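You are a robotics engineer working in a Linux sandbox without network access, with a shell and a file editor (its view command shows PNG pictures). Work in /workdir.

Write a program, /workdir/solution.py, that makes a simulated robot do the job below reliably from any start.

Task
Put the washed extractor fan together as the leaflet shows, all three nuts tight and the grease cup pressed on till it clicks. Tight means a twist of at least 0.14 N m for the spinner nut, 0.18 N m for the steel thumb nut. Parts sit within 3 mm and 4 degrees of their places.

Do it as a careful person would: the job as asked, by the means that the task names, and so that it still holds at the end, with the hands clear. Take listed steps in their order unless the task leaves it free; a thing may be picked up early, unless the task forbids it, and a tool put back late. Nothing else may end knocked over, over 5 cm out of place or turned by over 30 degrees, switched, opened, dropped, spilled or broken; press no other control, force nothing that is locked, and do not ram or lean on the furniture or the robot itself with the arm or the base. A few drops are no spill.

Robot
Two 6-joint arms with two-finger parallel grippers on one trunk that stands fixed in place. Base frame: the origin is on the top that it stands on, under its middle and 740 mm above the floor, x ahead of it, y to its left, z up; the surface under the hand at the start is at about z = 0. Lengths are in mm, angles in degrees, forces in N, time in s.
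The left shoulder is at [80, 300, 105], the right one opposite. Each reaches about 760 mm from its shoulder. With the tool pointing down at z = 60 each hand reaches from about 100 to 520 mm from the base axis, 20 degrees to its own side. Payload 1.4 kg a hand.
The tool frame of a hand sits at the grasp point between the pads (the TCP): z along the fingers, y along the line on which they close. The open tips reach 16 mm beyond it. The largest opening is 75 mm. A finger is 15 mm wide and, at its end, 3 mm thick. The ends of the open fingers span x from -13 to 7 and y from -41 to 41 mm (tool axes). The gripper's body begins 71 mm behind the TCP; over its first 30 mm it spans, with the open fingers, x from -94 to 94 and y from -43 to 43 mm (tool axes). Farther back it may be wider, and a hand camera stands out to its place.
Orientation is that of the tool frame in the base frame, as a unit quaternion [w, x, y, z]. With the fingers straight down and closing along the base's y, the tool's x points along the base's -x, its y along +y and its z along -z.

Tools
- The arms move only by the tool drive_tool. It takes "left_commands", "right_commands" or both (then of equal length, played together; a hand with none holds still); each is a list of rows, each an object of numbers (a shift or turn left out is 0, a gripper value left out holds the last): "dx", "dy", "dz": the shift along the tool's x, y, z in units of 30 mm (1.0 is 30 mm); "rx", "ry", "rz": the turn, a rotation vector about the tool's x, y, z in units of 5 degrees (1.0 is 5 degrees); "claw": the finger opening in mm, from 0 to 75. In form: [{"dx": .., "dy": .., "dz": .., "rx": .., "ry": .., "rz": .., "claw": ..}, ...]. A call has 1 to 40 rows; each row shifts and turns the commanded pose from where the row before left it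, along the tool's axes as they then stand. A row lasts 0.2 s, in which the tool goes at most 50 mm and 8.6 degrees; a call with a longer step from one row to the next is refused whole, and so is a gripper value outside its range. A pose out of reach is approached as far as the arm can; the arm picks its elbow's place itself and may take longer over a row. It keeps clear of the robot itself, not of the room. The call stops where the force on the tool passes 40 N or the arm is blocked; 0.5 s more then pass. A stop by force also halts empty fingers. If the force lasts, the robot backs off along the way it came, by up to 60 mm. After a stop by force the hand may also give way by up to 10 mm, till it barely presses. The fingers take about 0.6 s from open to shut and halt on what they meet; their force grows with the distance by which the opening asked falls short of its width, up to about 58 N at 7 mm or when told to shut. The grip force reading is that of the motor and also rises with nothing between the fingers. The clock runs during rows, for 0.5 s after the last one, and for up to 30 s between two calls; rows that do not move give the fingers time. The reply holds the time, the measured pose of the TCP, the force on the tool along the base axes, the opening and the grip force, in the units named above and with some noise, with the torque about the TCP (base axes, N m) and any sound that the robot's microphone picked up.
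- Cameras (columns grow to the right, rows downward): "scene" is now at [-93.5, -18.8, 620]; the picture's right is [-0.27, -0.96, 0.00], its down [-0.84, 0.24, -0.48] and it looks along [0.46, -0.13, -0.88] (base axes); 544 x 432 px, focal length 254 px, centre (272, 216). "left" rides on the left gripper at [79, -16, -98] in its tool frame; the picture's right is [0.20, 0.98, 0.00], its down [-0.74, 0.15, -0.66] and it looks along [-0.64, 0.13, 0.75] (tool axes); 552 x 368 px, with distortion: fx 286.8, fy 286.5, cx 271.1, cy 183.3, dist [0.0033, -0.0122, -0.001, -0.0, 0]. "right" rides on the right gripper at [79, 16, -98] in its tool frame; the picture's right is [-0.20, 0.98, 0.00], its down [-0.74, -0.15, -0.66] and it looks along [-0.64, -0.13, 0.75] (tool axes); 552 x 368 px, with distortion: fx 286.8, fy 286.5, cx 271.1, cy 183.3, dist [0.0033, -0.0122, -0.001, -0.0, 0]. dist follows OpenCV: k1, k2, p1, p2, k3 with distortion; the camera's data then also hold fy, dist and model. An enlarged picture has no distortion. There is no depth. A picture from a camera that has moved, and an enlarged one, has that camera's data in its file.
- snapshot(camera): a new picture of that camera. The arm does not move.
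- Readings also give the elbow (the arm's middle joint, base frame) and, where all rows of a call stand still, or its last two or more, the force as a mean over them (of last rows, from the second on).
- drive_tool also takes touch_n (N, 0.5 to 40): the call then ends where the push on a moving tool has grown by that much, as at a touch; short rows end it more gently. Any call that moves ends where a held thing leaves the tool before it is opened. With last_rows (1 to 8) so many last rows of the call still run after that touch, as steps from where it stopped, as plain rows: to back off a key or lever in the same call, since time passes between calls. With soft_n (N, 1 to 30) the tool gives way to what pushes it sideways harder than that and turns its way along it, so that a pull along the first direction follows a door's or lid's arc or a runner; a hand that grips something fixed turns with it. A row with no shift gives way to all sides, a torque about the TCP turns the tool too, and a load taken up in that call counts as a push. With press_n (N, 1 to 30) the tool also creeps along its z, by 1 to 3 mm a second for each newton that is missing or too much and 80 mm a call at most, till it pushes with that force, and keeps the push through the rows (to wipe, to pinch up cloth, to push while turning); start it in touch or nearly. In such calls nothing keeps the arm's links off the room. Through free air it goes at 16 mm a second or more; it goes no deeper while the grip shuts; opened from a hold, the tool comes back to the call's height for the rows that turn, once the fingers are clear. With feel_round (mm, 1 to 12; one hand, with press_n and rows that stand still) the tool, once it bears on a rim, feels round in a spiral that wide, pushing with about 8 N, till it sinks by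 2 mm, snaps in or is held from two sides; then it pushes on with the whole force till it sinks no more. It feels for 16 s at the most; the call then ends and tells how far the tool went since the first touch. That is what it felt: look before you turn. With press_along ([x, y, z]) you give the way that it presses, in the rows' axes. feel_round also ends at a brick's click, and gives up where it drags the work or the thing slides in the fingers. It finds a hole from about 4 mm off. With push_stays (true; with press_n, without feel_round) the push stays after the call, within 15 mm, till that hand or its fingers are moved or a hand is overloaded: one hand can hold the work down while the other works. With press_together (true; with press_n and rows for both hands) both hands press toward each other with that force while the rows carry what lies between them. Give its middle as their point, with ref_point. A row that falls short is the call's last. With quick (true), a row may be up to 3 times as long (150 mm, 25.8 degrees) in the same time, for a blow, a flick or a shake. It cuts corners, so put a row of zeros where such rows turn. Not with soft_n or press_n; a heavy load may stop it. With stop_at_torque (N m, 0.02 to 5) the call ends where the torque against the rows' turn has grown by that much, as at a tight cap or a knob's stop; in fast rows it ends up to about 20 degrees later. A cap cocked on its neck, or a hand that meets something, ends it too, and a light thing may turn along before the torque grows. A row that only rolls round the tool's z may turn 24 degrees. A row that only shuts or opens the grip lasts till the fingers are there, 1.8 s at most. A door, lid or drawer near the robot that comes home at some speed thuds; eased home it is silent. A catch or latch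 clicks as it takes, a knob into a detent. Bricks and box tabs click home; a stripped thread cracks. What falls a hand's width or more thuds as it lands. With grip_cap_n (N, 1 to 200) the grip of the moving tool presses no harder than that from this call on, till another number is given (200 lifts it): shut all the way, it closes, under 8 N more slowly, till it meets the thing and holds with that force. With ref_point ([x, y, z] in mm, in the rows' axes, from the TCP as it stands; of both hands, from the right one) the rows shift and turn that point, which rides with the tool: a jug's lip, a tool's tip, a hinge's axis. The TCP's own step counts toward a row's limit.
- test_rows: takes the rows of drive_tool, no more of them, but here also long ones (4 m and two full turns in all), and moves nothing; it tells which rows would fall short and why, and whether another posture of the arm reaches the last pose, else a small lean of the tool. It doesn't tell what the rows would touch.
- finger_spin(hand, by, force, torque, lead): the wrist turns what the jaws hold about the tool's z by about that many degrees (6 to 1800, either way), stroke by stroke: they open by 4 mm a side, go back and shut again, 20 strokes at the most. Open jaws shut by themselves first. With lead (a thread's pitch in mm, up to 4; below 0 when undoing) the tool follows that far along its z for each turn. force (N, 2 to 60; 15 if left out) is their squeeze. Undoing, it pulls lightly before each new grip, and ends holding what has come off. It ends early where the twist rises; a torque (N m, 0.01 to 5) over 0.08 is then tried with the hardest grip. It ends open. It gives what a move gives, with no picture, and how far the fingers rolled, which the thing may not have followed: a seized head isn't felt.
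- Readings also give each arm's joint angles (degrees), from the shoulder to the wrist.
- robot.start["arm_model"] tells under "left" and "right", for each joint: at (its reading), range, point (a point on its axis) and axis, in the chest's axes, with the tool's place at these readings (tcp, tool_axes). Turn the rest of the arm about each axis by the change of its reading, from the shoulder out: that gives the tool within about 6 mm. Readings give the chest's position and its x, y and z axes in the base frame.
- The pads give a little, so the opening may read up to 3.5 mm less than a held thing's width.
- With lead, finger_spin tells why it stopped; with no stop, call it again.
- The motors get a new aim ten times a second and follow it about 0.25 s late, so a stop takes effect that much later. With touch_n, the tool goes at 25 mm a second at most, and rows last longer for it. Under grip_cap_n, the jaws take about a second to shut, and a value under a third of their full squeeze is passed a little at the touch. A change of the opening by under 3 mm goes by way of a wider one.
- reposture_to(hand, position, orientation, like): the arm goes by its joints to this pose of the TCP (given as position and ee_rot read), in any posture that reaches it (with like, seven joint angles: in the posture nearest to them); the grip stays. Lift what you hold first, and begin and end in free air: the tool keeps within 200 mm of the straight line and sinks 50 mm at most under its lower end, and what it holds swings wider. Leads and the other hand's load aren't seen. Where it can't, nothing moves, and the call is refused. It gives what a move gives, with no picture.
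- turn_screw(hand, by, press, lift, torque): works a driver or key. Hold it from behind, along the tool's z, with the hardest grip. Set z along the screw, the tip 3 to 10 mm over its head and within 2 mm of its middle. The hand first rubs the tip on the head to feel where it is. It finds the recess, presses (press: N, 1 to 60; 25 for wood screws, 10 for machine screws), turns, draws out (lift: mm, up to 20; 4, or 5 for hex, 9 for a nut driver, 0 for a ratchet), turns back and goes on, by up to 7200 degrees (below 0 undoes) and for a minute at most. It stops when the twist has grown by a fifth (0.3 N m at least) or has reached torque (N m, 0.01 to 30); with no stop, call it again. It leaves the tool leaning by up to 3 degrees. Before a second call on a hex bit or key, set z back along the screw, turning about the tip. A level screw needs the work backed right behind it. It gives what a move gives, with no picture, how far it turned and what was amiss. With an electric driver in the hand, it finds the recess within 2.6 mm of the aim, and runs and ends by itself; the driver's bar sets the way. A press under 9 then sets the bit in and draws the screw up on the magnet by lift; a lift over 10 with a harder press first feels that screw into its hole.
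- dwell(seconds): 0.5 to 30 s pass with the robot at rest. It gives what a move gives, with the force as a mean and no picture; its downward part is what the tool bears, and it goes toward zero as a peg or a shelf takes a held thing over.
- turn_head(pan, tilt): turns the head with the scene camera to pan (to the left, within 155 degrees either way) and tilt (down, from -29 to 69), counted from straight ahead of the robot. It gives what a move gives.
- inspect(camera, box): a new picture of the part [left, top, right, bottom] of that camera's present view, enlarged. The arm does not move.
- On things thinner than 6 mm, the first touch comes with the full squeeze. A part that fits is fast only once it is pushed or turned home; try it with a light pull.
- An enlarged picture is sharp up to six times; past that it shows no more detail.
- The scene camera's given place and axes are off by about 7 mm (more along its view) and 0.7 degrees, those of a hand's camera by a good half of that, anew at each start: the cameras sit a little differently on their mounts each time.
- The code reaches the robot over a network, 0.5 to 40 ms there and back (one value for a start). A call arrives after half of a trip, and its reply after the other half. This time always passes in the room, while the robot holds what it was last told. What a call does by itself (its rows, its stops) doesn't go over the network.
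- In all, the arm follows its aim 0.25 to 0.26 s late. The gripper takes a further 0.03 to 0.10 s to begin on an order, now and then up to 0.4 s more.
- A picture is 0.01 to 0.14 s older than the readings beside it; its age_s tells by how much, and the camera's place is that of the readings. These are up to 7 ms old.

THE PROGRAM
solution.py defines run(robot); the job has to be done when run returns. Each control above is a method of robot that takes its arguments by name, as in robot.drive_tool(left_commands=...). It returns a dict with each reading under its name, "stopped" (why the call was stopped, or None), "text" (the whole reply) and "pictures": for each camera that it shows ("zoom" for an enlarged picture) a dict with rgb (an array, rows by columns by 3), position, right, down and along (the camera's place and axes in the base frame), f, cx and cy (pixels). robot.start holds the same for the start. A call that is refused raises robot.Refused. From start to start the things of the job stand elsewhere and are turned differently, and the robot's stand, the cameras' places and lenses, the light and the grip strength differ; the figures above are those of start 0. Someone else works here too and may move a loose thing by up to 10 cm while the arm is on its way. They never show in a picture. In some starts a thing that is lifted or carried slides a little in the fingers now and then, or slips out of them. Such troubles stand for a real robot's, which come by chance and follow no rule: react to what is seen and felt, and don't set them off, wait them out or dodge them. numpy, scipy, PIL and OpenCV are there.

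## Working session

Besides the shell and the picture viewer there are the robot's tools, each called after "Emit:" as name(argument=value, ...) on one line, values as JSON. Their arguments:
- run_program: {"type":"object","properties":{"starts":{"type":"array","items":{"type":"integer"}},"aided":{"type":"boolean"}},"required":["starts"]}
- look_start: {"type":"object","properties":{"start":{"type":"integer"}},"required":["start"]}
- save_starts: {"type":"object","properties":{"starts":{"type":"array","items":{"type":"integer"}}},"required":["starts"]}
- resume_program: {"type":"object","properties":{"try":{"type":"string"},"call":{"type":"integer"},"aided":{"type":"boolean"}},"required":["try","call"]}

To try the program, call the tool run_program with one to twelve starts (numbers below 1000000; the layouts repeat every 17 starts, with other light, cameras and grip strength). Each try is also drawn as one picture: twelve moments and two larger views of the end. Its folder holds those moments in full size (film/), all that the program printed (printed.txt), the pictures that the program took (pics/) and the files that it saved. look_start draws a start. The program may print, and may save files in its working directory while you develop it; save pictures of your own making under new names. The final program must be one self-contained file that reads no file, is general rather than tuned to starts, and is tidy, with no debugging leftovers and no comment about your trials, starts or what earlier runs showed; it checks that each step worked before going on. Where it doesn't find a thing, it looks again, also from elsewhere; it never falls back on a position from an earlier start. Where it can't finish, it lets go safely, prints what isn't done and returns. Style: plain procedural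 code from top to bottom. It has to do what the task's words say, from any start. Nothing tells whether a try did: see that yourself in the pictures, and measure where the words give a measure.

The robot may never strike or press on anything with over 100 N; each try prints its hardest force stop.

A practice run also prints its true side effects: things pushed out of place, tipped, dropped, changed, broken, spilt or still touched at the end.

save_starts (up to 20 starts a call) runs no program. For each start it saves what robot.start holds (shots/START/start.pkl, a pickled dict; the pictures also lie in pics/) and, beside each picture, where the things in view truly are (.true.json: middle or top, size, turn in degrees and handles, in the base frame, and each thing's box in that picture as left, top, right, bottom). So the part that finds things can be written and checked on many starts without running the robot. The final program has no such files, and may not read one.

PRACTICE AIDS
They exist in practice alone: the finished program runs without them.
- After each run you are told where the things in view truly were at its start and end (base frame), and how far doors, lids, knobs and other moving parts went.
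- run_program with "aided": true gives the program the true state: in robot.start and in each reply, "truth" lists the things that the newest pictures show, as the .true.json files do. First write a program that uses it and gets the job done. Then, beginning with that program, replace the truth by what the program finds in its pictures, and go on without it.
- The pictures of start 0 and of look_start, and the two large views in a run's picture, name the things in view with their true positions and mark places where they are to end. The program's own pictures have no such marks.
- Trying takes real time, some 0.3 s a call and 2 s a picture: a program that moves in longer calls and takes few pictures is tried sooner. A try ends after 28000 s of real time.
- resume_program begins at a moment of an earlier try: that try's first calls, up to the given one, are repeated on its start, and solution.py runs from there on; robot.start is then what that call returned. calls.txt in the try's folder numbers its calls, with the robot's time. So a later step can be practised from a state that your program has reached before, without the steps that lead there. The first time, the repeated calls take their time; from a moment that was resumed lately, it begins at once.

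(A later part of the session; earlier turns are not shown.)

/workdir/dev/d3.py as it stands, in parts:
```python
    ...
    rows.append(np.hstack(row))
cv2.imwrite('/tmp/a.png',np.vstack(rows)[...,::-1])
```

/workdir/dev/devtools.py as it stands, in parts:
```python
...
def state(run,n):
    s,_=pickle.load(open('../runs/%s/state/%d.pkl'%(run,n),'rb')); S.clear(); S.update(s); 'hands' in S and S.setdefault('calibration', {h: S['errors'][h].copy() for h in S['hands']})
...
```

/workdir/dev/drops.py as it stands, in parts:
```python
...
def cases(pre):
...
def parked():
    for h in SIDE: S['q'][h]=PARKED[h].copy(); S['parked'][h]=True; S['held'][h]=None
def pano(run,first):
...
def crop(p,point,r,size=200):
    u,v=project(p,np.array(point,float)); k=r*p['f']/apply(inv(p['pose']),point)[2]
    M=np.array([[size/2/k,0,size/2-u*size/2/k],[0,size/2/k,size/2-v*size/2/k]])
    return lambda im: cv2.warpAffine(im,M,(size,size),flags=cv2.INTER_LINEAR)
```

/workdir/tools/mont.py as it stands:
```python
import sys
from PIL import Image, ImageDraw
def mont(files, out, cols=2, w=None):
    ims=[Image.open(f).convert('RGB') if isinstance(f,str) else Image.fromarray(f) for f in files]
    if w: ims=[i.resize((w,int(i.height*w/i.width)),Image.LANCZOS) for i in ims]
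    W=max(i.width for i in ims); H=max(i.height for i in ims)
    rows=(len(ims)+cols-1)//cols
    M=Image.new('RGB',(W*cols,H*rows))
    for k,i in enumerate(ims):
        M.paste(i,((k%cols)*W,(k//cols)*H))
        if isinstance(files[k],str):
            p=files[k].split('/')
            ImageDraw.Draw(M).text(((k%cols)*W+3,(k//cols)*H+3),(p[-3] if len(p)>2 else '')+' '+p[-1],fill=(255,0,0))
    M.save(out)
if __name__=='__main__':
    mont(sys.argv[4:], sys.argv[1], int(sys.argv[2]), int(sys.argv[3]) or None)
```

```bash
cd /workdir; grep -n -E "TROUBLE|SAVE" runs/034_start12/log.txt | cut -c1-250 | tail -22; cat src/55_rest.py
```

```text
232:[560 618s] SAVE placed cowl real 717 cpu 120 rss 319
233:[560 618s] SAVE done cowl real 717 cpu 120 rss 319
253:[624 718s] SAVE fetched guard real 833 cpu 171 rss 319
265:[645 739s] SAVE on guard real 858 cpu 176 rss 319
268:[652 742s] SAVE placed guard real 864 cpu 177 rss 319
269:[652 742s] SAVE done guard real 864 cpu 177 rss 319
277:[678 773s] SAVE fetched thumb 1 real 898 cpu 189 rss 338
279:[679 775s] TROUBLE RuntimeError('stopped in row 1 (left hand): the held thing left the tool; the commanded pose is now the measured one') install:2115 > install:1901 > put_on:1720 > offer:1711 > hover:890 > travel:880 > follow:684 > drive:670 > d
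280:[681 775s] SAVE trouble real 901 cpu 189 rss 338
290:[712 811s] SAVE fetched thumb 1 real 941 cpu 202 rss 338
292:[713 815s] TROUBLE RuntimeError('stopped in row 9 (left hand): the held thing left the tool; the commanded pose is now the measured one') install:2115 > install:1901 > put_on:1720 > offer:1711 > hover:890 > travel:880 > follow:684 > drive:670 > d
293:[715 815s] SAVE trouble real 946 cpu 202 rss 338
713:[909 1255s] TROUBLE RuntimeError('the thumb 1 is not found') install:2115 > install:1898 > fetch:1872 > locate:1400 > demand:27
714:[911 1255s] SAVE trouble real 1453 cpu 412 rss 344
1113:[1099 1671s] TROUBLE RuntimeError('the thumb 1 is not found') install:2115 > install:1898 > fetch:1872 > locate:1400 > demand:27
1114:[1101 1671s] SAVE trouble real 1905 cpu 612 rss 344
1456:[1274 2056s] TROUBLE RuntimeError('the thumb 1 is not found') install:2115 > install:1898 > fetch:1872 > locate:1400 > demand:27
1457:[1276 2056s] SAVE trouble real 2370 cpu 788 rss 344
1797:[1449 2431s] TROUBLE RuntimeError('the thumb 1 is not found') install:2115 > install:1898 > fetch:1872 > locate:1400 > demand:27
1798:[1451 2431s] SAVE trouble real 2846 cpu 953 rss 344
2135:[1624 2807s] TROUBLE RuntimeError('the thumb 1 is not found') install:2115 > install:1898 > fetch:1872 > locate:1400 > demand:27
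2136:[1626 2807s] SAVE trouble real 3250 cpu 1121 rss 344
# ---------------------------------------------------------------- how a loose part may lie

FOOT = {'spacer': 12, 'wheel': 62, 'spinner': 15, 'cowl': 80, 'guard': 85, 'thumb': 8, 'cup': 27}  # radius it stands on
SMALL = ('spacer', 'spinner', 'thumb', 'cup')
# other ways to lie on flat ground: tilt, height of the middle
TIPPED = {'spacer': [(90, 12)], 'spinner': [(90, 15), (180, 10)],
          'thumb': [(46, 11.2), (90, 13), (180, 8)], 'cup': [(90, 27), (180, 16)]}
SLANTS = [UP] + [rz(turn) @ ry(tilt) @ UP for tilt in range(12, 61, 12) for turn in np.arange(0, 360, 720 / tilt)]
SPINS = {'wheel': range(0, 72, 4), 'guard': range(0, 180, 2)}


def ground_under(point, overhang=0.0):
    """The height of the flat ground under a point, or within so many mm of it."""
    x, y, _ = apply(inv(S['at']['plate']), point)
    if 'guard' in S['fitted'] and np.hypot(x, y) < 85:
        return S['at']['guard'][2, 3] + 4.3
    if max(abs(x) - 115, abs(y) - 100) < overhang:
        return S['at']['plate'][2, 3] + 12
    x, y, _ = apply(inv(S['board']), point)
    return BOARD_TOP if max(abs(x) - 160, abs(y) - 450) < overhang else 0.0


def ways_to_lie(name, point):
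    """The axis, and the height of the middle, for each way in which a part can rest about here."""
    half, foot, ground = shape_of(name)['height'] / 2, FOOT[kind(name)], ground_under(point, 0.6 * shape_of(name)['radius'])
    ways = [(UP, ground + half)]
    local = apply(inv(S['board']), point)[:2]
    beyond = abs(local) - [160, 450]
    for axis in (0, 1):
        if beyond[axis] > -4 and beyond.max() < foot + 6 and ground <= BOARD_TOP and kind(name) != 'thumb':
            drop = BOARD_TOP + 3 * (name == 'wheel')
            for span in {foot + max(beyond[axis] - back, 0) for back in (0, 6)}:
                slope = np.arcsin(drop / span)
                ways.append((UP * np.cos(slope) + S['board'][:3, axis] * np.sign(local[axis]) * np.sin(slope),
                             BOARD_TOP - (span - foot) * np.sin(slope) + half * np.cos(slope)))
    for tilt, height in TIPPED.get(kind(name), ()):
        turns = (0,) if tilt == 180 else range(0, 180 if name == 'spacer' else 360, 12)
        ways += [(rz(turn) @ ry(tilt) @ UP, ground + height) for turn in turns]
    return ways


def grounded(picture, name, T):
    """The pose T moved along the line of sight, where one camera is unsure, to the height at which a small part can rest so."""
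    centre = middle(name, T)
    axis, height = max(ways_to_lie(name, centre), key=lambda way: way[0] @ T[:3, 2])
    if kind(name) not in SMALL or tilt_of(T, axis) > 12 or abs(height - centre[2]) > 12:
        return T
    return shift(*at_height(picture, project(picture, centre), height) - centre) @ T


def covers(picture, name):
    return [(shape, place(None)) for _, shape, place in scenery(picture, [name])]


def covered(points, eye, name):
    """Which of these points are in or behind something other than the named part."""
    out = np.zeros(len(points), bool)
    for other, T in S['at'].items():
        local, origin = apply(inv(T), points), apply(inv(T), eye)
        if other == 'leaflet':
            x, y, _ = (local + (origin - local) * (local[:, 2:] / (local[:, 2:] - origin[2]))).T
            out |= (local[:, 2] < 0) & (abs(x) < 215) & (y < 302)
        elif other != name:
            label = [(x, -90, -9, 10, 12, 22) for x in range(-40, 41, 10)] * (other == 'plate')
            out |= hidden(cover(other)['veils'] + label, origin, local, 2)
    return out


def has_colour(picture, name, points):
    """Whether the picture shows enough of the part's colour round each of these points; a glossy top may look pale."""
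    radius = min(shape_of(name)['radius'], 27)
    around = np.vstack([ring(0.55 * radius, 0, 12), ring(0.85 * radius, 0, 20)])
    if not len(points):
        return np.zeros(0, bool)
    red, green, blue = sample(picture['rgb'], project(picture, points[:, None] + around)).T + 4.0
    reddish = red * blue > green * green
    if name == 'spacer':
        return ((red > 1.25 * green) & reddish).mean(0) > 0.35
    if name == 'cup':
        return ((red > 2 * blue) & ~reddish).mean(0) > 0.15
    return (red < (2 if kind(name) in SMALL else 3) * blue).mean(0) > 0.5


def plain(fit):
    """Whether a fit leaves no doubt."""
    found, share, proof, _ = fit
    return found > 0.8 and share > 0.4 and proof > 0.5 * share


def sure(picture, name, fit):
    found, share, proof, T = fit
    return found > 0.6 and share > 0.4 and proof > max(0.4 * share, 0.25) and has_colour(picture, name, middle(name, T)[None])[0]


def round_edges(name):
    """What a part's shape has that does not change as it turns about its axis."""
    shape = shape_of(name)
    centred = {key: [edge for edge in shape[key] if edge[0] == 0] for key in ('circles', 'walls', 'solids')}
    return dict(shape, lines=(), veils=[], **centred)


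def slid_over_table(picture, name, T, reach, rough=False):
    """How well a part matches a picture within reach mm of pose T, and the pose at which it does."""
    centre, shape = middle(name, T), round_edges(name) if rough else shape_of(name)
    per_mm = picture['f'] / max(apply(inv(picture['pose']), centre)[2], 60)
    blur = max(1.5, round(0.03 * rough * shape['radius'] * per_mm))
    score = slide(picture, shape, inv(picture['pose']) @ T, int(min(reach * per_mm, 110)) + 1, covers(picture, name),
                  blur, even=rough or kind(name) in SMALL)
    return score.max(), shift(*at_height(picture, project(picture, centre) + best_shift(score), centre[2]) - centre) @ T


def ranked(picture, name, guesses, reach, rough=False):
    return [T for _, T in sorted((slid_over_table(picture, name, T, reach, rough) for T in guesses), key=lambda option: -option[0])]


def refined(picture, name, T, lean, rough=False):
    """The marks and the pose of a part that lies at about T; the last mark is the share of its girth that shows all round."""
    shape = round_edges(name) if rough else shape_of(name)
    half = shift(z=shape['height'] / 2)
    place = lambda x: shift(*x[:3]) @ T @ half @ pose(rot(x[3:])) @ inv(half)
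    layers = [(picture, shape, lambda x: inv(picture['pose']) @ place(x))] + scenery(picture, [name])
    loose = max(1, lean / 5) ** 2
    x, marks = align(layers, [4 * loose, 4 * loose, 3 * loose, lean, lean, 3], 2 + (loose - 1) * shape['radius'] / 50, rounds=8)
    return *marks[0][:2], min(marks[0][2].mean(), 1.3 * marks[0][2].min()) / (2 * np.pi * shape['radius']), place(x)


def propped_up(picture, name, point, reach):
    """The best fit of a part that rests aslant on other things, its middle seen within reach mm of a point."""
    half, uv = shift(z=shape_of(name)['height'] / 2), project(picture, point)
    on_plate = norm(apply(inv(S['at']['plate']), point)[:2]) < 110
    rises = np.array([6, 28, 52][:3 if on_plate else 1] if kind(name) in SMALL else [10, 35, 65, 95])
    axes = [side * axis for side in ((1, -1) if kind(name) in ('spinner', 'thumb', 'cup') else (1,)) for axis in SLANTS
            if abs(axis @ unit(picture['pose'][:3, 3] - point)) > 0.3]
    guesses = [pose(swing(UP, axis), at_height(picture, uv, z)) @ inv(half)
               for z in ground_under(point) + half[2, 3] + rises for axis in axes]
    rough, sights, fits = [], [], []
    for T in ranked(picture, name, guesses, reach, True):
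        sights.append(at_height(picture, project(picture, middle(name, T)), point[2]))
        if len(rough) < 12 and (norm(np.array(sights) - sights[-1]) < 14).sum() <= (2 if name == 'wheel' else 6):
            rough.append(refined(picture, name, T, 10, True))
    for *_, T in sorted(rough, key=lambda fit: -fit[2])[:3]:
        turned = ranked(picture, name, [T @ pose(rz(spin)) for spin in SPINS.get(name, (0,))], 2)
        fits += [refined(picture, name, T, lean) for T in turned[:2] for lean in (5, 10)]
    return max(fits, key=lambda fit: fit[2])


def match(picture, name, point, reach, known=None, witness=None, aslant=True):
    """The best fit of a part whose middle is seen within reach mm of a point.

    A witness, a picture from elsewhere, helps to tell which way it lies."""
    half = shift(z=shape_of(name)['height'] / 2)
    guesses = [] if known is None else [known]
    for axis, height in ways_to_lie(name, point):
        place = at_height(picture, project(picture, point), height)
        guesses += [pose(swing(UP, axis) @ rz(spin), place) @ inv(half) for spin in SPINS.get(name, (0,))]
    order = ranked(picture, name, guesses, reach)
    fits = [refined(picture, name, T, 2.5 if tilt_of(T) < 12 else 5) for T in order[:4] + [T for T in order[4:] if tilt_of(T) < 1][:2]]
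    if aslant and not plain(max(fits, key=lambda fit: fit[2])):
        fits.append(propped_up(picture, name, point, reach))
    second = lambda T: refined(witness, name, slid_over_table(witness, name, T, 10)[1], 2)[2] if witness else 0
    return max(fits, key=lambda fit: fit[2] + second(fit[3]) - 0.06 * (tilt_of(fit[3]) > 36))
```

```bash
cd /workdir; sed -n 283,345p runs/034_start12/log.txt | cut -c1-230; ls runs/034_start12/dbg | grep -E "^07[0-9]" | head -40; cat dev/d5.py dev/drops.py dev/devtools.py
```

```text
[699 786s] locate thumb 1 (0.90 1.00 0.83 P[ 269.09 -222.97    8.35] z[-0.004, 0.016, 1.0] h-0.0) (((264.00 -221.00 16.00) 109.00 0) ((288.00 -59.00 16.00) -47.00 0))
[699 786s] plan thumb 1 left 2.71 P[ 266.73 -215.98   28.83] z[0.149, -0.412, -0.899] h110.0
[704 797s] sight thumb 1 (0.79 1.00 0.37 P[ 268.8  -220.95   11.74] z[-0.036, 0.009, 0.999] h0.0) (((264.00 -221.00 16.00) 109.00 0) ((288.00 -59.00 16.00) -47.00 0))
[706 802s] sight thumb 1 (0.85 1.00 0.40 P[ 268.29 -220.94   11.2 ] z[-0.029, 0.008, 1.0] h0.0) (((264.00 -221.00 16.00) 109.00 0) ((288.00 -59.00 16.00) -47.00 0))
[709 809s]    settle 2 [-0.35  0.23  0.72]
[709 809s] grasp thumb 1 [0.01 0.25 0.8 ] (1.80 -2.60 -0.20) [-69.34  54.69  45.88  52.08   0.19   1.5 ]
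[712 811s] hold thumb 1 [-1.63  0.3  -0.63  0.61 -0.36 -0.66] 0.96 (52.38 43.37 43.24 42.64) 24.00 (((265.00 -222.00 38.00) 109.00 1) ((288.00 -59.00 16.00) -47.00 0))
[712 811s] SAVE fetched thumb 1 real 941 cpu 202 rss 338
[713 815s]    ! drive_tool stopped in row 9 (left hand): the held thing left the tool; the commanded pose is now the measured one (stopped in row 9 (left hand): the held thing left the tool; the commanded pose is now the measured 
[713 815s] TROUBLE RuntimeError('stopped in row 9 (left hand): the held thing left the tool; the commanded pose is now the measured one') install:2115 > install:1901 > put_on:1720 > offer:1711 > hover:890 > travel:880 > follow:684
[715 815s] SAVE trouble real 946 cpu 202 rss 338
[732 825s]   try thumb 1 [ 304. -146.   12.] (0.53 1.00 -0.09 P[ 310.02 -150.29   14.36] z[-0.746, 0.12, 0.655] h6.0)
[732 825s]   try thumb 1 [ 316. -154.   12.] (0.39 1.00 -0.09 P[ 308.94 -146.1     9.51] z[-0.001, 0.003, 1.0] h0.0)
[732 825s]   try thumb 1 [26.  0. 12.] (0.24 1.00 -0.31 P[25.37  4.28  0.07] z[-0.0, 0.006, 1.0] h0.0)
[732 825s]   try thumb 1 [182.  96.  12.] (0.15 1.00 -0.48 P[179.24  91.32   8.72] z[0.0, 0.001, 1.0] h-0.0)
[732 825s]   try thumb 1 [216.  84.  12.] (0.28 1.00 -0.24 P[204.54  80.35  19.76] z[-0.017, 0.001, 1.0] h-0.0)
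[732 825s]   try thumb 1 [ 332. -154.   12.] (0.46 1.00 0.01 P[ 312.32 -153.37   12.97] z[0.728, -0.059, 0.683] h0.0)
[732 825s]   try thumb 1 [182.  76.  12.] (0.13 1.00 -0.47 P[178.86  81.37   7.68] z[0.02, 0.002, 1.0] h0.0)
[732 825s]   try thumb 1 [ 188. -240.   12.] (0.31 1.00 -0.28 P[ 176.49 -238.19   12.93] z[0.388, 0.477, 0.788] h-5.8)
[732 825s]   new thumb 1 [ 304. -146.   12.] (0.51 1.00 0.04 P[ 308.42 -150.42   12.58] z[-0.49, 0.181, 0.853] h0.8)
[732 825s]   new thumb 1 [ 324. -130.   12.] (0.45 1.00 0.07 P[ 311.51 -152.73   16.84] z[0.333, 0.017, -0.943] h-120.6)
[732 825s]   new thumb 1 [ 274. -132.   12.] (0.39 1.00 -0.04 P[ 294.52 -128.32   14.94] z[-0.08, -0.739, 0.669] h-2.1)
[732 825s] found thumb 1 None (((306.00 -149.00 20.00) 1.00 90) ((288.00 -59.00 16.00) -47.00 0))
[748 843s]   try thumb 1 [ 306. -148.   12.] (0.43 1.00 -0.08 P[ 309.1  -151.07   13.66] z[-0.698, 0.161, 0.698] h4.9)
[748 843s]   try thumb 1 [ 316. -154.   12.] (0.43 1.00 -0.08 P[ 309.19 -151.15   13.52] z[-0.698, 0.164, 0.697] h4.9)
[748 843s]   try thumb 1 [  46. -454.   12.] (0.27 1.00 -0.34 P[  46.6  -458.85   -0.53] z[-0.012, -0.001, 1.0] h-0.0)
[748 843s]   try thumb 1 [26.  0. 12.] (0.31 1.00 -0.39 P[24.67 -4.11 -0.47] z[0.001, 0.003, 1.0] h0.0)
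[748 843s]   try thumb 1 [182.  96.  12.] (0.15 1.00 -0.46 P[176.32  87.64   7.53] z[-0.0, -0.001, 1.0] h0.0)
[748 843s]   try thumb 1 [182.  90.  12.] (0.15 1.00 -0.48 P[176.61  85.85   7.88] z[0.009, -0.001, 1.0] h0.0)
[748 843s]   try thumb 1 [216.  84.  12.] (0.32 1.00 -0.21 P[204.85  80.38  19.8 ] z[-0.014, -0.0, 1.0] h0.0)
[748 843s]   try thumb 1 [ 332. -154.   12.] (0.46 1.00 0.02 P[ 311.69 -152.67   13.32] z[0.757, -0.158, 0.634] h6.5)
[748 843s] found thumb 1 None (((306.00 -149.00 20.00) 1.00 90) ((288.00 -59.00 16.00) -47.00 0))
[751 853s] resync [ 0.02  0.43 -0.04  0.04 -0.09  0.09] [ 0.21  0.41 -0.11 -0.52  0.32  0.03]
[753 854s]   try thumb 1 [ 312. -150.   12.] (0.74 1.00 0.09 P[ 314.68 -158.9    20.78] z[-0.014, 1.0, 0.003] h0.8)
[753 854s]   try thumb 1 [ 324. -154.   12.] (0.35 1.00 -0.20 P[ 321.94 -148.94   11.86] z[-0.666, 0.095, 0.74] h4.2)
[753 854s]   try thumb 1 [ 338. -152.   12.] (0.24 1.00 -0.36 P[ 316.81 -148.1    21.15] z[0.998, 0.037, -0.041] h-178.8)
[753 854s]   try thumb 1 [ 310. -132.   12.] (0.11 1.00 -0.48 P[ 305.16 -131.09    7.66] z[-0.003, 0.005, 1.0] h0.0)
[753 854s]   try thumb 1 [ 330. -132.   12.] (0.17 1.00 -0.53 P[ 327.23 -130.19    7.79] z[0.006, 0.026, 1.0] h-0.0)
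[753 854s]   try thumb 1 [ 302. -170.   12.] (0.15 0.60 -0.39 P[ 306.49 -172.15    8.13] z[0.015, 0.026, 1.0] h-0.0)
[753 854s]   try thumb 1 [ 282. -144.   12.] (0.07 1.00 -0.54 P[ 278.89 -137.61    7.89] z[-0.0, 0.0, 1.0] h0.0)
[753 854s]   try thumb 1 [ 310. -174.   12.] (0.10 0.58 -0.39 P[ 305.39 -171.39    8.08] z[0.009, 0.011, 1.0] h-0.0)
[753 854s]   hint thumb 1 [ 304. -146.   12.] (0.73 1.00 0.11 P[ 314.69 -158.9    20.78] z[-0.014, 1.0, 0.003] h0.8)
[753 854s] found thumb 1 None (((306.00 -149.00 20.00) 1.00 90) ((288.00 -59.00 16.00) -47.00 0))
[754 854s]   try thumb 1 [ 312. -150.   12.] (0.55 1.00 -0.14 P[ 311.43 -147.26    7.12] z[0.01, -0.019, 1.0] h0.0)
[754 854s]   try thumb 1 [536. -22.  12.] (0.67 0.42 0.08 P[544.56 -20.3    0.23] z[-0.007, -0.004, 1.0] h-0.0)
[754 854s]   try thumb 1 [512. -10.  12.] (0.19 0.44 -0.20 P[525.83  -6.36   1.71] z[0.004, -0.002, 1.0] h0.0)
[754 854s]   try thumb 1 [534. -30.  12.] (0.60 0.69 0.08 P[539.   -30.21   0.56] z[0.013, -0.009, 1.0] h0.0)
[754 854s]   try thumb 1 [512. -26.  12.] (0.56 1.00 -0.17 P[501.69 -33.66   5.59] z[0.706, 0.01, 0.708] h0.0)
[754 854s]   try thumb 1 [ 474. -258.   12.] (0.30 1.00 -0.34 P[ 480.33 -257.87    1.  ] z[0.003, 0.009, 1.0] h-0.0)
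[754 854s]   try thumb 1 [530.   0.  12.] (0.00 0.00 0.00 P[542.13   5.38   0.  ] z[0.0, 0.0, 1.0] h0.0)
[754 854s]   try thumb 1 [ 488. -260.   12.] (0.27 1.00 -0.36 P[ 481.46 -258.31    0.26] z[0.005, 0.004, 1.0] h-0.0)
[754 854s]   hint thumb 1 [ 304. -146.   12.] (0.50 1.00 -0.02 P[ 303.3  -149.3     6.49] z[0.718, 0.083, 0.691] h-0.5)
[754 854s] found thumb 1 None (((306.00 -149.00 20.00) 1.00 90) ((288.00 -59.00 16.00) -47.00 0))
[758 874s]   try thumb 1 [ 314. -148.   12.] (0.72 1.00 0.26 P[ 313.53 -159.39   23.37] z[-0.003, 1.0, 0.007] h0.1)
[758 874s]   try thumb 1 [ 314. -132.   12.] (0.54 1.00 0.01 P[ 314.46 -137.2    18.83] z[-0.029, -0.994, 0.103] h-1.1)
[758 874s]   try thumb 1 [ 334. -132.   12.] (0.14 1.00 -0.55 P[ 331.72 -139.99    8.07] z[-0.03, 0.01, 1.0] h0.0)
[758 874s]   try thumb 1 [ 282. -144.   12.] (0.10 1.00 -0.59 P[ 280.55 -146.39    7.59] z[0.025, -0.002, 1.0] h-0.0)
[758 874s]   try thumb 1 [ 310. -176.   12.] (0.06 1.00 -0.55 P[ 304.79 -177.51    8.01] z[0.001, -0.0, 1.0] h-0.0)
[758 874s]   try thumb 1 [ 296. -170.   12.] (0.06 1.00 -0.55 P[ 303.78 -177.24    7.69] z[-0.001, -0.001, 1.0] h0.0)
[758 874s]   hint thumb 1 [ 304. -146.   12.] (0.72 1.00 0.26 P[ 313.53 -159.39   23.36] z[-0.003, 1.0, 0.007] h0.1)
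[758 874s] found thumb 1 None (((306.00 -149.00 20.00) 1.00 90) ((288.00 -59.00 16.00) -47.00 0))
[759 874s]   try thumb 1 [ 314. -150.   12.] (0.58 1.00 0.04 P[ 302.16 -146.23   13.62] z[0.524, -0.42, 0.741] h7.7)
[759 874s]   try thumb 1 [412. 142.  12.] (0.75 0.22 -0.02 P[404.48 121.93  19.77] z[0.001, -0.008, 1.0] h0.0)
0704_60_sightthumb1.jpg
0706_61_sightthumb1.jpg
0712_62_holdthumb1.jpg
0715_trouble.jpg
0753_63_hintthumb1.jpg
0754_64_hintthumb1.jpg
0758_65_hintthumb1.jpg
0759_66_hintthumb1.jpg
0763_67_hintthumb1.jpg
0764_68_hintthumb1.jpg
0768_69_hintthumb1.jpg
0769_70_hintthumb1.jpg
0773_71_hintthumb1.jpg
0774_72_hintthumb1.jpg
0778_73_hintthumb1.jpg
0779_74_hintthumb1.jpg
from drops import *
import time
C=[c for a in sys.argv[2].split(',') for c in cases(a)]
if len(sys.argv)>3: C=[c for c in C if re.search(sys.argv[3],c[0]+c[2])]
k,m=map(int,sys.argv[1].split('/'))
os.makedirs('/tmp/d5',exist_ok=True)
for run,sv,name,a,b,t in C[k::m]:
    state(run,sv); parked(); S['at'].pop(name,None); S['earlier']=(0,thumbnail(pano(run,a))); p=pano(run,b); p['changes']=[]
    rec=[]; lib.dbg=lambda *a: rec.append(a)
    t0=time.time(); T=search(p,name)
    others=[v[:3,3] for n,v in S['at'].items() if kind(n)==kind(name)]
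    tr=max(t,key=lambda u:min([norm(u[:2]-o[:2]) for o in others],default=0)) if t else [300,0,0,0,-1]
    print(run[4:],name,'%.0fs'%(time.time()-t0),'true',[int(x) for x in tr],'None' if T is None else 'off %s tilt %d'%((middle(name,T)-tr[:3]).round().astype(int),tilt_of(T)),
      ' '.join('%s%d/%d/%d'%(r[0][2]=='n' and 'N' or '',100*r[3][0],100*r[3][1],100*r[3][2]) for r in rec if r[3][2]>0.15 or r[0][2]=='n'),flush=True)
    if T is None and rec: T=max(rec,key=lambda r:r[3][2])[3][3]; print('   best',(middle(name,T)-tr[:3]).round(),tilt_of(T),[r[2].round() for r in rec if r[0][2]=='n'])
    im=p['rgb'] if T is None else dbg_image([(p,shape_of(name),seen_at(p,T))]+scenery(p,[name]),None)
    cv2.imwrite('/tmp/d5/%s_%s_%d.png'%(run[4:],name.replace(' ',''),sv),crop(p,tr[:3],shape_of(name)['radius']*1.3+25,300)(im)[...,::-1])
# offline cases: (run, state number, name, first call of the panorama before, after, truth)
from devtools import *
import os
def panos(run):
    L=[l.split() for l in open('../runs/%s/calls.txt'%run) if l[0].isdigit()]; out=[]; k=0
    for w in L:
        k=k+1 if w[3]=='inspect' else 0
        if k==12: out.append(int(w[0])-11)
    return out
def cases(pre):
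    for d in sorted(glob.glob('../runs/%s'%pre)):
        run=d.split('/')[-1]; L=open(d+'/log.txt').read().split('\n'); P=panos(run)
        for i,l in enumerate(L):
            if 'TROUBLE R' in l and ('injected' in l or 'left the' in l):
                n=int(l[1:].split()[0]); sv=next(int(m[1:].split()[0]) for m in L[i:] if 'SAVE trouble' in m)
                name=re.search(r'hold (\w+( \d)?) ',next(m for m in L[i::-1] if '] hold ' in m)).group(1)
                f=next((m for m in L[i:] if ' found %s'%name in m or ' locate %s'%name in m),None)
                if f is None: continue
                t=[[float(x) for x in re.findall(r'-?[\d.]+',g)] for g in re.findall(r'\(\([-\d. ]+\) [-\d.]+ [-\d.]+\)',f)]
                yield run,sv,name,max(p for p in P if p<n),min(p for p in P if p>n),t
def parked():
    for h in SIDE: S['q'][h]=PARKED[h].copy(); S['parked'][h]=True; S['held'][h]=None
def pano(run,first):
    calls=[int(l.split()[0]) for l in open('../runs/%s/calls.txt'%run) if 'inspect' in l]
    files=sorted(glob.glob('../runs/%s/pics/*_zoom.png'%run),key=lambda f:int(re.findall(r'(\d+)_zoom',f)[0]))
    it=iter(files[calls.index(first):])
    def act(name,**a):
        f=next(it); j=json.load(open(f[:-3]+'json'))
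        return {'pictures':{'zoom':dict(j,rgb=cv2.imread(f)[...,::-1].copy())}}
    lib.act=act; lib._D['pano']=1
    return panorama()
def crop(p,point,r,size=200):
    u,v=project(p,np.array(point,float)); k=r*p['f']/apply(inv(p['pose']),point)[2]
    M=np.array([[size/2/k,0,size/2-u*size/2/k],[0,size/2/k,size/2-v*size/2/k]])
    return lambda im: cv2.warpAffine(im,M,(size,size),flags=cv2.INTER_LINEAR)
import sys, glob, json, re; sys.path.insert(0,'../tools')
from lib import *
import lib
from mont import mont
lib._D['quiet']=True
def state(run,n):
    s,_=pickle.load(open('../runs/%s/state/%d.pkl'%(run,n),'rb')); S.clear(); S.update(s); 'hands' in S and S.setdefault('calibration', {h: S['errors'][h].copy() for h in S['hands']})
def zoom_of(run,call,camera):
    calls=[int(l.split()[0]) for l in open('../runs/%s/calls.txt'%run) if 'inspect' in l]
    files=sorted(glob.glob('../runs/%s/pics/*_zoom.png'%run),key=lambda f:int(re.findall(r'(\d+)_zoom',f)[0]))
    f=files[calls.index(call)-len(calls)]; j=json.load(open(f[:-3]+'json'))
    p=dict(rgb=cv2.imread(f)[...,::-1].copy(),f=j['f'],cx=j['cx'],cy=j['cy'],pose=camera_now(camera),camera=camera)
    p['mask']=mask_robot(p); return add_gradients(p)
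def profile(views,rs,zs):
    H=np.zeros((len(zs),len(rs)))
    for p,T in views:
        A,B=edge_field(p,0.6)
        for i,z in enumerate(zs):
            c=ring(1,0,240); P=c[None]*np.array(rs)[:,None,None]+[0,0,z]
            uv=project(p,apply(T,P)); t=unit(project(p,apply(T,P+0.1*c[:,[1,0,2]]*[-1,1,0]))-uv); a,b=t[...,1],-t[...,0]
            H[i]+=(sample(A,uv)*(a*a-b*b)+sample(B,uv)*2*a*b).mean(1)
    return H/len(views)
def heat(H,rs,zs,k=4):
    im=cv2.applyColorMap(np.clip(H/H.max()*255,0,255).astype(np.uint8)[::-1],cv2.COLORMAP_INFERNO)[...,::-1]
    im=cv2.resize(im,None,fx=k,fy=k,interpolation=cv2.INTER_NEAREST).copy()
    for i,r in enumerate(rs):
        if abs(r/2-round(r/2))<1e-3: cv2.putText(im,'|%d'%round(r),(i*k,im.shape[0]-4),0,0.35,(0,255,0))
    for i,z in enumerate(zs[::-1]):
        if abs(z/2-round(z/2))<1e-3: cv2.putText(im,'_%d'%round(z),(0,i*k+2),0,0.35,(0,255,0))
    return im
def last_state(run,tag):
    n=[int(l[1:].split()[0]) for l in open('../runs/%s/log.txt'%run) if 'SAVE '+tag in l][0]
    state(run,n); S.setdefault('failed grasps',[]); return n
```

```bash
cd /workdir; cat src/30_vision.py; sed -n 1,124p src/20_models.py
```

```text
# ---------------------------------------------------------------- pictures and outline fitting

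FACINGS = ring(1, 0, 12)[:6, :2]


def pixels(picture, points):
    """Image places of points given in the camera's frame."""
    return points[..., :2] / np.maximum(points[..., 2:], 5.0) * picture['f'] + [picture['cx'], picture['cy']]


def ray(picture, uv):
    uv = (np.asarray(uv, float) - [picture['cx'], picture['cy']]) / picture['f']
    return np.concatenate([uv, np.ones(uv.shape[:-1] + (1,))], -1)


def project(picture, points):
    return pixels(picture, apply(inv(picture['pose']), points))


def at_height(picture, uv, z):
    way, eye = ray(picture, uv) @ picture['pose'][:3, :3].T, picture['pose'][:3, 3]
    return eye + way * ((z - eye[2]) / np.minimum(way[..., 2:], -1e-3))


def sample(image, uv):
    return cv2.remap(image, uv[..., 0].astype(np.float32), uv[..., 1].astype(np.float32), cv2.INTER_LINEAR)


def camera_now(camera):
    return S['scene'] if camera == 'scene' else tool_now(camera) @ S['mount'][camera]


def robot_blocks(hand, whole):
    """Convex pieces of a hand, and with whole of its arm too, in the room's frame."""
    T = tool_now(hand)
    blocks = [apply(T, block) for block in finger_blocks(S['read'][hand + '_grip_width'])]
    if whole:
        eye, cube = T @ CAMERA_MOUNT[hand], grid((-4, 4), (-4, 4), (-4, 4))
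        blocks += [apply(T, grid((-94, 6), (-45, 45), (-66, -84))), apply(eye, grid((-11, 11), (-11, 11), (-3, -28))),
                   apply(T, np.vstack([ring(32, z, 10, -44) for z in (-84, -200)])),
                   np.vstack([apply(eye, cube - 15 * UP), apply(T, cube + [-20, 0, -105])])]
        frames = links(hand, S['q'][hand] + S['errors'][hand][:6])[:4]
        joints = apply(footing(hand, S['errors'][hand]), [arm_base(hand) + 35 * UP] + [frame[:3, 3] for frame in frames])
        ball = np.vstack([ring(42, 0, 8), ring(30, 30, 6), ring(30, -30, 6)])
        blocks += [np.vstack([a + ball, b + ball]) for a, b in zip(joints, joints[1:])]
    return blocks


def mask_robot(picture):
    camera, mask = picture['camera'], np.zeros(picture['rgb'].shape[:2], np.uint8)
    for hand in (SIDE if camera == 'scene' else [camera]):
        for block in robot_blocks(hand, camera == 'scene'):
            points = apply(inv(picture['pose']), block)
            if points[:, 2].max() > 20:
                corners = cv2.convexHull(np.clip(pixels(picture, points), -2e4, 2e4).astype(np.int32))
                cv2.fillConvexPoly(mask, corners, 1)
    rim = 2 * int(2 + picture['f'] * (0.002 if camera == 'scene' else 0.004)) + 1
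    return cv2.dilate(mask, np.ones((rim, rim), np.uint8)) > 0


def add_gradients(picture):
    """Adds each colour's gradients, in hundredths, and the strength of the grain."""
    image = cv2.GaussianBlur(np.sqrt(picture['rgb'].astype(np.float32) + 8), (0, 0), 0.9) * 2000
    picture['gx'] = np.int16(cv2.Scharr(image, cv2.CV_32F, 1, 0) / 32)
    picture['gy'] = np.int16(cv2.Scharr(image, cv2.CV_32F, 0, 1) / 32)
    picture['grain'] = max(0.25, float(np.median(abs(picture['gx'][::3, ::3]))) / 100)
    return picture


def photo(camera, points, spare=0.0):
    """An enlarged picture round these points of the room, with so many mm to spare."""
    full = S['start']['pictures'][camera]
    size = np.array(full['rgb'].shape[1::-1], float)
    eye = camera_now(camera)
    seen = apply(inv(eye), np.atleast_2d(points))
    uv = pixels(full, seen)
    extra = spare * full['f'] / max(seen[:, 2].mean(), 50)
    low, high = np.clip(uv.min(0) - extra, 0, size), np.clip(uv.max(0) + extra, 0, size)
    box = size * np.clip(((high - low) / size).max(), 1 / 6, 1)
    corner = np.clip((low + high - box) / 2, 0, size - box)
    reply = act('inspect', camera=camera, box=[int(v) for v in (*corner, *(corner + box))])
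    picture = add_gradients(dict(reply['pictures']['zoom'], pose=eye, camera=camera))
    picture['mask'] = mask_robot(picture)
    return picture


def outline(shape, eye, spacing):
    """Points on a shape's edges as seen from eye, their directions, and which edge each is on."""
    points, ways = [], []
    for x, y, radius, z in shape.get('circles', ()):
        circle = ring(1, 0, int(np.clip(2 * np.pi * radius / spacing, 8, 120)))
        points.append(circle * radius + [x, y, z])
        ways.append(circle[:, [1, 0, 2]] * [-1, 1, 0])
    lines = list(shape.get('lines', ()))
    for x, y, radius, foot, top in shape.get('walls', ()):
        far = np.hypot(eye[0] - x, eye[1] - y)
        for side in (1, -1) if far > radius + 1 else ():
            a = np.arctan2(eye[1] - y, eye[0] - x) + side * np.arccos(radius / far)
            lines.append([(x + radius * np.cos(a), y + radius * np.sin(a), z) for z in (foot, top)])
    for a, b in np.array(lines, float):
        count = int(np.clip(norm(b - a) / spacing, 2, 60))
        points.append(a + (b - a) * (np.arange(count)[:, None] + 0.5) / count)
        ways.append(np.tile(unit(b - a), (count, 1)))
    return np.vstack(points), np.vstack(ways), np.repeat(np.arange(len(points)), [len(p) for p in points])


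def hidden(solids, eye, points, grow):
    """Which points lie behind one of these upright tubes or cylinders."""
    if not solids:
        return np.zeros(len(points), bool)
    x, y, inner, outer, foot, top = np.array(solids, float).T[:, :, None]
    vx, vy, vz = (eye - points).T
    vz = np.where(abs(vz) < 1e-6, 1e-6, vz)
    ta, tb = (foot - grow - points[:, 2]) / vz, (top + grow - points[:, 2]) / vz
    t0, t1 = np.clip(np.minimum(ta, tb), 0, 1), np.clip(np.maximum(ta, tb), 0, 1)
    px, py = points[:, 0] - x, points[:, 1] - y
    closest = np.clip(-(px * vx + py * vy) / (vx ** 2 + vy ** 2 + 1e-9), t0, t1)
    near, first, last = (np.hypot(px + t * vx, py + t * vy) for t in (closest, t0, t1))
    return ((t1 > t0) & (near < outer + grow) & (np.maximum(first, last) > inner - grow)).any(0)


def visible(picture, shape, M, others=()):
    """The edge points of a shape at pose M in the camera that are in sight, with image places and normals."""
    eye = inv(M)[:3, 3]
    points, ways, edge = outline(shape, eye, 5 * norm(eye) / picture['f'])
    seen = apply(M, points)
    uv = pixels(picture, seen)
    along = unit(pixels(picture, apply(M, points + 0.1 * ways)) - uv)
    keep = ~hidden(shape.get('solids'), eye, points, -0.15)
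    whole = max(keep.sum(), 1)
    keep &= (seen[:, 2] > 20) & (uv > 4).all(1) & (uv < np.array(picture['mask'].shape[::-1]) - 5).all(1)
    keep[keep] = ~picture['mask'][uv[keep, 1].astype(int), uv[keep, 0].astype(int)]
    for other, N in others:
        keep &= ~hidden(other.get('solids', []) + other.get('veils', []), inv(N)[:3, 3], apply(inv(N), seen), 0.8)
    return points[keep], uv[keep], along[keep, ::-1] * [1, -1], edge[keep], keep.sum() / whole


def edges_near(picture, uv, normals, reach):
    """Offsets along the normals, and strengths, of the picture's edges that run the same way."""
    offsets = np.arange(-reach - 1, reach + 2.0)
    along = normals[:, ::-1] * [-1, 1]
    gx = gy = 0
    for side in (-2, 0, 2):
        places = uv[:, None] + offsets[None, :, None] * normals[:, None] + side * along[:, None]
        gx, gy = gx + sample(picture['gx'], places) / np.float32(300), gy + sample(picture['gy'], places) / np.float32(300)
    across, lengthwise = (np.sqrt(((gx * d[:, None, :1] + gy * d[:, None, 1:]) ** 2).mean(2)) for d in (normals, along))
    a, b, c = across[:, :-2], across[:, 1:-1], across[:, 2:]
    peak = (b > a) & (b >= c) & (b > 0.4 + 1.5 * picture['grain']) & (lengthwise[:, 1:-1] < 0.5 * b)
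    strength = np.where(peak, b * b / (b * b + (1.5 + 3 * picture['grain']) ** 2), 0)
    return offsets[1:-1] + np.where(peak, 0.5 * (a - c) / np.minimum(a - 2 * b + c, -1e-6), 0), strength


def align(layers, sigma, reach, x=None, rounds=7):
    """Fits unknowns x, of prior spread sigma, so that the layers' outlines lie on the pictures' edges.

    A layer is (picture, shape, function from x to the shape's pose in the camera); edges are sought
    from reach mm away. Gives x and for each layer its marks: the share of its points that lie on
    an edge, the share of them that is in sight, and the length of clear edge that it explains, by facing."""
    sigma = np.asarray(sigma, float)
    x = np.zeros(len(sigma)) if x is None else np.array(x, float)
    for turn in range(rounds):
        poses = [place(x) for _, _, place in layers]
        terms, marks = [], [(0.0, 0.0, np.zeros(len(FACINGS)))] * len(layers)
        for i, (picture, shape, place) in enumerate(layers):
            if 'circles' not in shape and 'lines' not in shape:
                continue
            others = [(o[1], N) for j, (o, N) in enumerate(zip(layers, poses)) if j != i and o[0] is picture]
            points, uv, normals, edge, share = visible(picture, shape, poses[i], others)
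            if len(points) < 8:
                continue
            per_mm = picture['f'] / np.median(apply(poses[i], points)[:, 2])
            finest = max(0.8, 0.2 * per_mm)
            width = finest * max(1, reach * per_mm / finest) ** max(0, 1 - turn / max(rounds - 2, 1))
            J = np.stack([((pixels(picture, apply(place(x + 0.01 * e), points)) - uv) * normals).sum(1) * 100
                          for e in np.eye(len(x))], 1)
            variance = 3 * width ** 2 + np.bincount(edge)[edge] * (0.1 * per_mm) ** 2
            length = 5 / per_mm / np.exp(-0.5 * (norm(uv[:, None] - uv) / 2) ** 2).sum(1) if turn == rounds - 1 else 0
            offsets, strength = edges_near(picture, uv, normals, int(2.5 * width + 2))
            terms.append((i, share, 2 * length * (FACINGS @ normals.T) ** 2, J, width, variance, offsets, strength))
        change = np.zeros(len(x))
        for _ in range(3):
            A, b = np.diag(1 / sigma ** 2), -x / sigma ** 2
            for i, share, lengths, J, width, variance, offsets, strength in terms:
                pull = strength * np.exp(-0.5 * ((offsets - (J @ change)[:, None]) / width) ** 2)
                total = pull.sum(1)
                weight = 1 / (total + 0.2) / variance
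                A += J.T @ (J * (weight * total)[:, None])
                b += J.T @ (weight * (pull * offsets).sum(1))
                marks[i] = (float((total > 0.15).mean()), float(share), lengths @ (np.minimum(total, 1) - 0.3))
            change = np.linalg.solve(A, b)
        x += change
    return x, marks


def edge_field(picture, blur):
    """Edge directions as doubled angles, in thousandths, so that an outline can be slid over them."""
    if 'edges' not in picture:
        xx, yy, xy = (np.einsum('ijk,ijk->ij', picture[a], picture[b], dtype=np.float32)
                      for a, b in (('gx', 'gx'), ('gy', 'gy'), ('gx', 'gy')))
        scale = ~picture['mask'] / (xx + yy + np.float32(3 * (150 + 400 * picture['grain']) ** 2)) * 1000
        picture['edges'] = cv2.merge([np.int16((xx - yy) * scale), np.int16(2 * xy * scale)])
    if picture.get('blur') != blur:
        picture['blur'], picture['field'] = blur, cv2.GaussianBlur(picture['edges'], (0, 0), blur)
    return picture['field']


def slide(picture, shape, M, reach, others=(), blur=1.5, even=False):
    """How well a shape's outline matches the picture at every shift of up to reach pixels.

    With even, edges of all directions count alike, however long they are."""
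    _, uv, normals, _, _ = visible(picture, shape, M, others)
    size = 2 * reach + 1
    if not len(uv):
        return np.zeros((size, size))
    low, (a, b) = np.rint(uv.min(0)), normals.T
    u, v = np.rint(uv - low).astype(int).T
    weight = 1 / ((normals @ normals.T) ** 6).sum(1, keepdims=True) if even else np.ones(1)
    doubled = np.float32(np.stack([a * a - b * b, 2 * a * b], 1) * weight / (1000 * weight.mean() * (len(uv) + 10)))
    window = cv2.warpAffine(edge_field(picture, blur), np.c_[np.eye(2), reach - low],
                            (u.max() + size, v.max() + size), flags=cv2.INTER_NEAREST)
    if reach < 20:
        patches = np.lib.stride_tricks.sliding_window_view(window, (size, size), (0, 1))[v, u]
        return np.tensordot(doubled, patches, 2)
    stencil = np.zeros((v.max() + 1, u.max() + 1, 2), np.float32)
    np.add.at(stencil, (v, u), doubled)
    return cv2.matchTemplate(np.float32(window), stencil, cv2.TM_CCORR)


def best_shift(score):
    v, u = np.unravel_index(score.argmax(), score.shape)
    return np.array([u, v]) - len(score) // 2


def slid(picture, shape, M, reach, others=()):
    """The pose M, in the camera, moved across the view by up to reach mm to where the outline fits best."""
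    centre = apply(M, [0, 0, shape.get('height', 0) / 2])
    per_mm = picture['f'] / max(centre[2], 60)
    moved = best_shift(slide(picture, shape, M, int(min(reach * per_mm, 150)) + 1, others))
    return shift(*moved / per_mm) @ M


def seen_at(picture, T):
    return lambda x, M=inv(picture['pose']) @ T: M


def scenery(picture, skip):
    """Layers for the things that may stand in the way of the view."""
    places = {**S['at'], **{name: tool_now(hand) @ S['grip'][hand] for hand, name in S['held'].items() if name}}
    return [(picture, cover(name), seen_at(picture, T)) for name, T in places.items() if name not in (*skip, 'leaflet')]


# ---------------------------------------------------------------- the shapes of things
# circles: (x, y, radius, z); walls: (x, y, radius, foot, top); lines: pairs of points;
# solids, which hide what is behind them: (x, y, inner radius, radius, foot, top).

def rectangle(x0, y0, x1, y1, z):
    corners = [(x0, y0, z), (x1, y0, z), (x1, y1, z), (x0, y1, z)]
    return [(corners[i - 1], corners[i]) for i in range(4)]


def repeated(lines, count):
    return [tuple(np.array(line) @ rz(360 * k / count).T) for k in range(count) for line in lines]


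BOARD_TOP, STUD_X = 8.0, 99.0
BLADE = np.array([(24, -11.4, 0), (58, -21, 0), (63, -19.6, 0), (70.5, -7, 0), (68.7, 8.5, 0),
                  (64, 20.3, 0), (59, 20.7, 0), (24, 11.3, 0)]) @ rx(22.7).T + [0, 0, 11]
POSTS = (STUD_X, -STUD_X)
SHAPES = {
    'board': dict(radius=478, height=8, lines=rectangle(-160, -450, 160, 450, 7.5)),
    'leaflet': dict(lines=rectangle(-210, 0, 210, 300, 0)),
    'plate': dict(
        radius=152, height=120,
        circles=[(0, 0, 77.2, 15.2), (0, 0, 33.7, 12.2), (0, 0, 33.7, 31.6), (0, 0, 30, 36),
                 (0, 0, 3.75, 75.4), (0, 0, 2, 90)]
        + [(x, 0, r, z) for x in POSTS for r, z in ((6.35, 12.2), (6.35, 101.5), (2, 120))],
        walls=[(0, 0, 33.7, 12, 31.6), (0, 0, 3.75, 36, 75.4), (0, 0, 2.9, 76, 88.5)]
        + [(x, 0, r, a, b) for x in POSTS for r, a, b in ((6.35, 12, 101.5), (2.9, 102, 118.5))],
        lines=rectangle(-115, -100, 115, 100, 9.7) + rectangle(-45.1, -97.8, 45.1, -83.1, 12.2),
        solids=[(0, 0, -9, 33.7, 12.2, 31.6), (0, 0, -9, 30, 12, 36), (0, 0, -9, 3.75, 36, 75.4), (0, 0, -9, 2.9, 75, 89)]
        + [(x, 0, -9, r, a, b) for x in POSTS for r, a, b in ((6.35, 12.2, 101.5), (2.9, 101, 119))]),
    'spacer': dict(
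        radius=12, height=10,
        circles=[(0, 0, 12, 0.3), (0, 0, 12, 9.5), (0, 0, 5.4, 10), (0, 0, 4.4, 8.8)],
        walls=[(0, 0, 12, 0.5, 9.5)],
        solids=[(0, 0, -9, 12, 0.3, 8.8), (0, 0, 5.4, 12, 0.3, 9.5)]),
    'wheel': dict(
        radius=72, height=32,
        circles=[(0, 0, 20, 29.8), (0, 0, 18, 32), (0, 0, 4.2, 32)],
        walls=[(0, 0, 20, 20, 29.8)],
        lines=repeated([BLADE[i:i + 2] for i in (0, 2, 4, 6)], 5),
        solids=[(0, 0, -9, 20, 0, 29.8), (0, 0, -9, 18, 0, 32)],
        veils=[(x, y, -9, size, 11 - size / 3, 11 + size / 3) for r, size in ((33, 13), (54, 19)) for x, y, _ in ring(r, 0, 5)]),
    'spinner': dict(
        radius=15, height=20,
        circles=[(0, 0, 14.95, 0.6), (0, 0, 14.75, 15), (0, 0, 10.1, 20), (0, 0, 4.1, 0.6)],
        walls=[(0, 0, 14.95, 0.6, 14)],
        solids=[(0, 0, -9, 14.8, 0.6, 15), (0, 0, -9, 10.1, 0.6, 20)]),
    'cowl': dict(
        radius=82.5, height=90,
        circles=[(0, 0, r, z) for r in (80.6, 78.8) for z in (0, 90)],
        walls=[(0, 0, 81.2, 2, 88)],
        solids=[(0, 0, 78.8, 80.6, 0, 90)]),
    'guard': dict(
        radius=110, height=20,
        circles=[(0, 0, 85, 4.3), (0, 0, 85, 0), (0, 0, 79, 4.3), (0, 0, 20.3, 20.2), (0, 0, 29.9, 5)]
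        + [(x, 0, r, z) for x in POSTS for r, z in ((11, 5), (11, 0), (4, 5))],
        walls=[(0, 0, 22, 5, 18)],
        lines=repeated([((32, y, 4), (77, y, 4)) for y in (-1.5, 1.5)], 8),
        solids=[(0, 0, -9, 22, 0, 18), (0, 0, -9, 20.3, 0, 20.2), (0, 0, 79, 85, 0, 4.3)] + [(x, 0, 4, 11, 0, 5) for x in POSTS],
        veils=[(0, 0, -9, 85, 0, 4.3)]),
    'thumb': dict(
        radius=13, height=16,
        circles=[(0, 0, 12.72, 5), (0, 0, 12.72, 16), (0, 0, 3.35, 16), (0, 0, 3.35, 0), (0, 0, 7.9, 0), (0, 0, 7.9, 5)],
        walls=[(0, 0, 12.72, 5, 16), (0, 0, 7.9, 0, 5)],
        solids=[(0, 0, -9, 12.72, 5, 16), (0, 0, -9, 7.9, 0, 16)]),
    'cup': dict(
        radius=27, height=32,
        circles=[(0, 0, 27, 0.4), (0, 0, 27, 28.9), (0, 0, 24, 32), (0, 0, 22.4, 0.4)],
        walls=[(0, 0, 27, 0.4, 28.9)],
        solids=[(0, 0, -9, 27, 0.4, 28.9), (0, 0, -9, 24, 0.4, 32)]),
}
CAMERA_MOUNT = {'left': pose(rot([-34.36, -28.02, 74.77]), [79.5, -16.2, -97.2]),
                'right': pose(rot([-29.48, -36.3, 96.84]), [79.5, 16.2, -97.7])}
FINGER_TIP = np.array([-0.5, 0.0, 16.0])
FINGER_SLICES = [(-7, 6, 3, 16), (-30, 6, 7.5, -11), (-68, 6, 28, -60), (-75, 6, 28, -75)]  # x from, x to, thickness, z


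def finger_shape(hand, width):
    """The fingers' edges that the hand's camera sees."""
    lines = []
    for side in (1, -1):
        edges = [((5.9, 3.6, 12), (5.8, 7.2, -8)), ((6, 8.9, -14), (6, 23.1, -48)), ((7.6, 0.3, 13.7), (7.6, 1.8, 13.7))]
        if width / 2 - side * CAMERA_MOUNT[hand][1, 3] > 4:
            edges += [((-8.5, 0, 14), (-42, 1.55, -25)), ((-2.8, 0, 16), (4.2, 0, 16))]
        else:
            edges += [((2.2, 0, 12), (7.4, 2.8, -45))]
        lines += [(np.array(edge) + [-0.1, width / 2, 0]) * [1, side, 1] for edge in edges]
    return dict(lines=lines)


def finger_blocks(width):
    """The corners of the convex pieces that make up the two fingers."""
    return [np.array([(x, side * (width / 2 + y), z) for x0, x1, thick, z in pair for x in (x0, x1) for y in (0, thick)])
            for side in (1, -1) for pair in zip(FINGER_SLICES, FINGER_SLICES[1:])]


def kind(name):
    return name.split()[0]


def shape_of(name):
    return SHAPES[kind(name)]


def cover(name):
    """A shape that only hides what lies behind it."""
    return dict(veils=shape_of(name)['solids'] + shape_of(name).get('veils', []))


def hull(name):
    shape = shape_of(name)
    if name == 'plate':
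        return np.array([a for a, _ in shape['lines'][:4]] + [(x, 0, 120) for x in POSTS])
    radius = 85 if name == 'guard' else shape['radius']
    count = 8 if radius < 30 else 24
    ears = [ring(11, 0, 6, x) for x in POSTS] if name == 'guard' else []
    inner = [ring(r, 0, 16) for r in (20, 45, 65)] if name in ('guard', 'wheel') else []
    return np.vstack([ring(radius, 0, count), ring(radius, shape['height'], count)] + ears + inner)


def middle(name, T):
    return apply(T, [0, 0, shape_of(name)['height'] / 2])
```

```bash
cd /workdir/dev; cat > d8.py <<'EOF'
from drops import *
run='034_start12'
calls=[int(l.split()[0]) for l in open('../runs/%s/calls.txt'%run) if 'inspect' in l]
files=sorted(glob.glob('../runs/%s/pics/*_zoom.png'%run),key=lambda f:int(re.findall(r'(\d+)_zoom',f)[0]))
print(len(calls),len(files))
C=list(cases(run)); print(C)
run,sv,name,a,b,t=C[-1]
state(run,sv); parked(); p=pano(run,b)
ims=[crop(p,[310,-150,20],35,368)(p['rgb'])[...,::-1]]
for c in (753,758): ims.append(cv2.imread(files[calls.index(c)])[:368])
cv2.imwrite('/tmp/a.png',np.vstack([np.hstack(ims),np.hstack([ims[0]]+[cv2.imread(glob.glob('../runs/%s/dbg/%04d_*hint*'%(run,c))[0])[:368] for c in (753,758)])]))
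EOF
python3 d8.py
```

```text
616 616
[('034_start12', 681, 'thumb 1', 654, 687, [[264.0, -221.0, 16.0, 109.0, 0.0], [288.0, -59.0, 16.0, -47.0, 0.0]]), ('034_start12', 715, 'thumb 1', 687, 721, [[306.0, -149.0, 20.0, 1.0, 90.0], [288.0, -59.0, 16.0, -47.0, 0.0]])]
```

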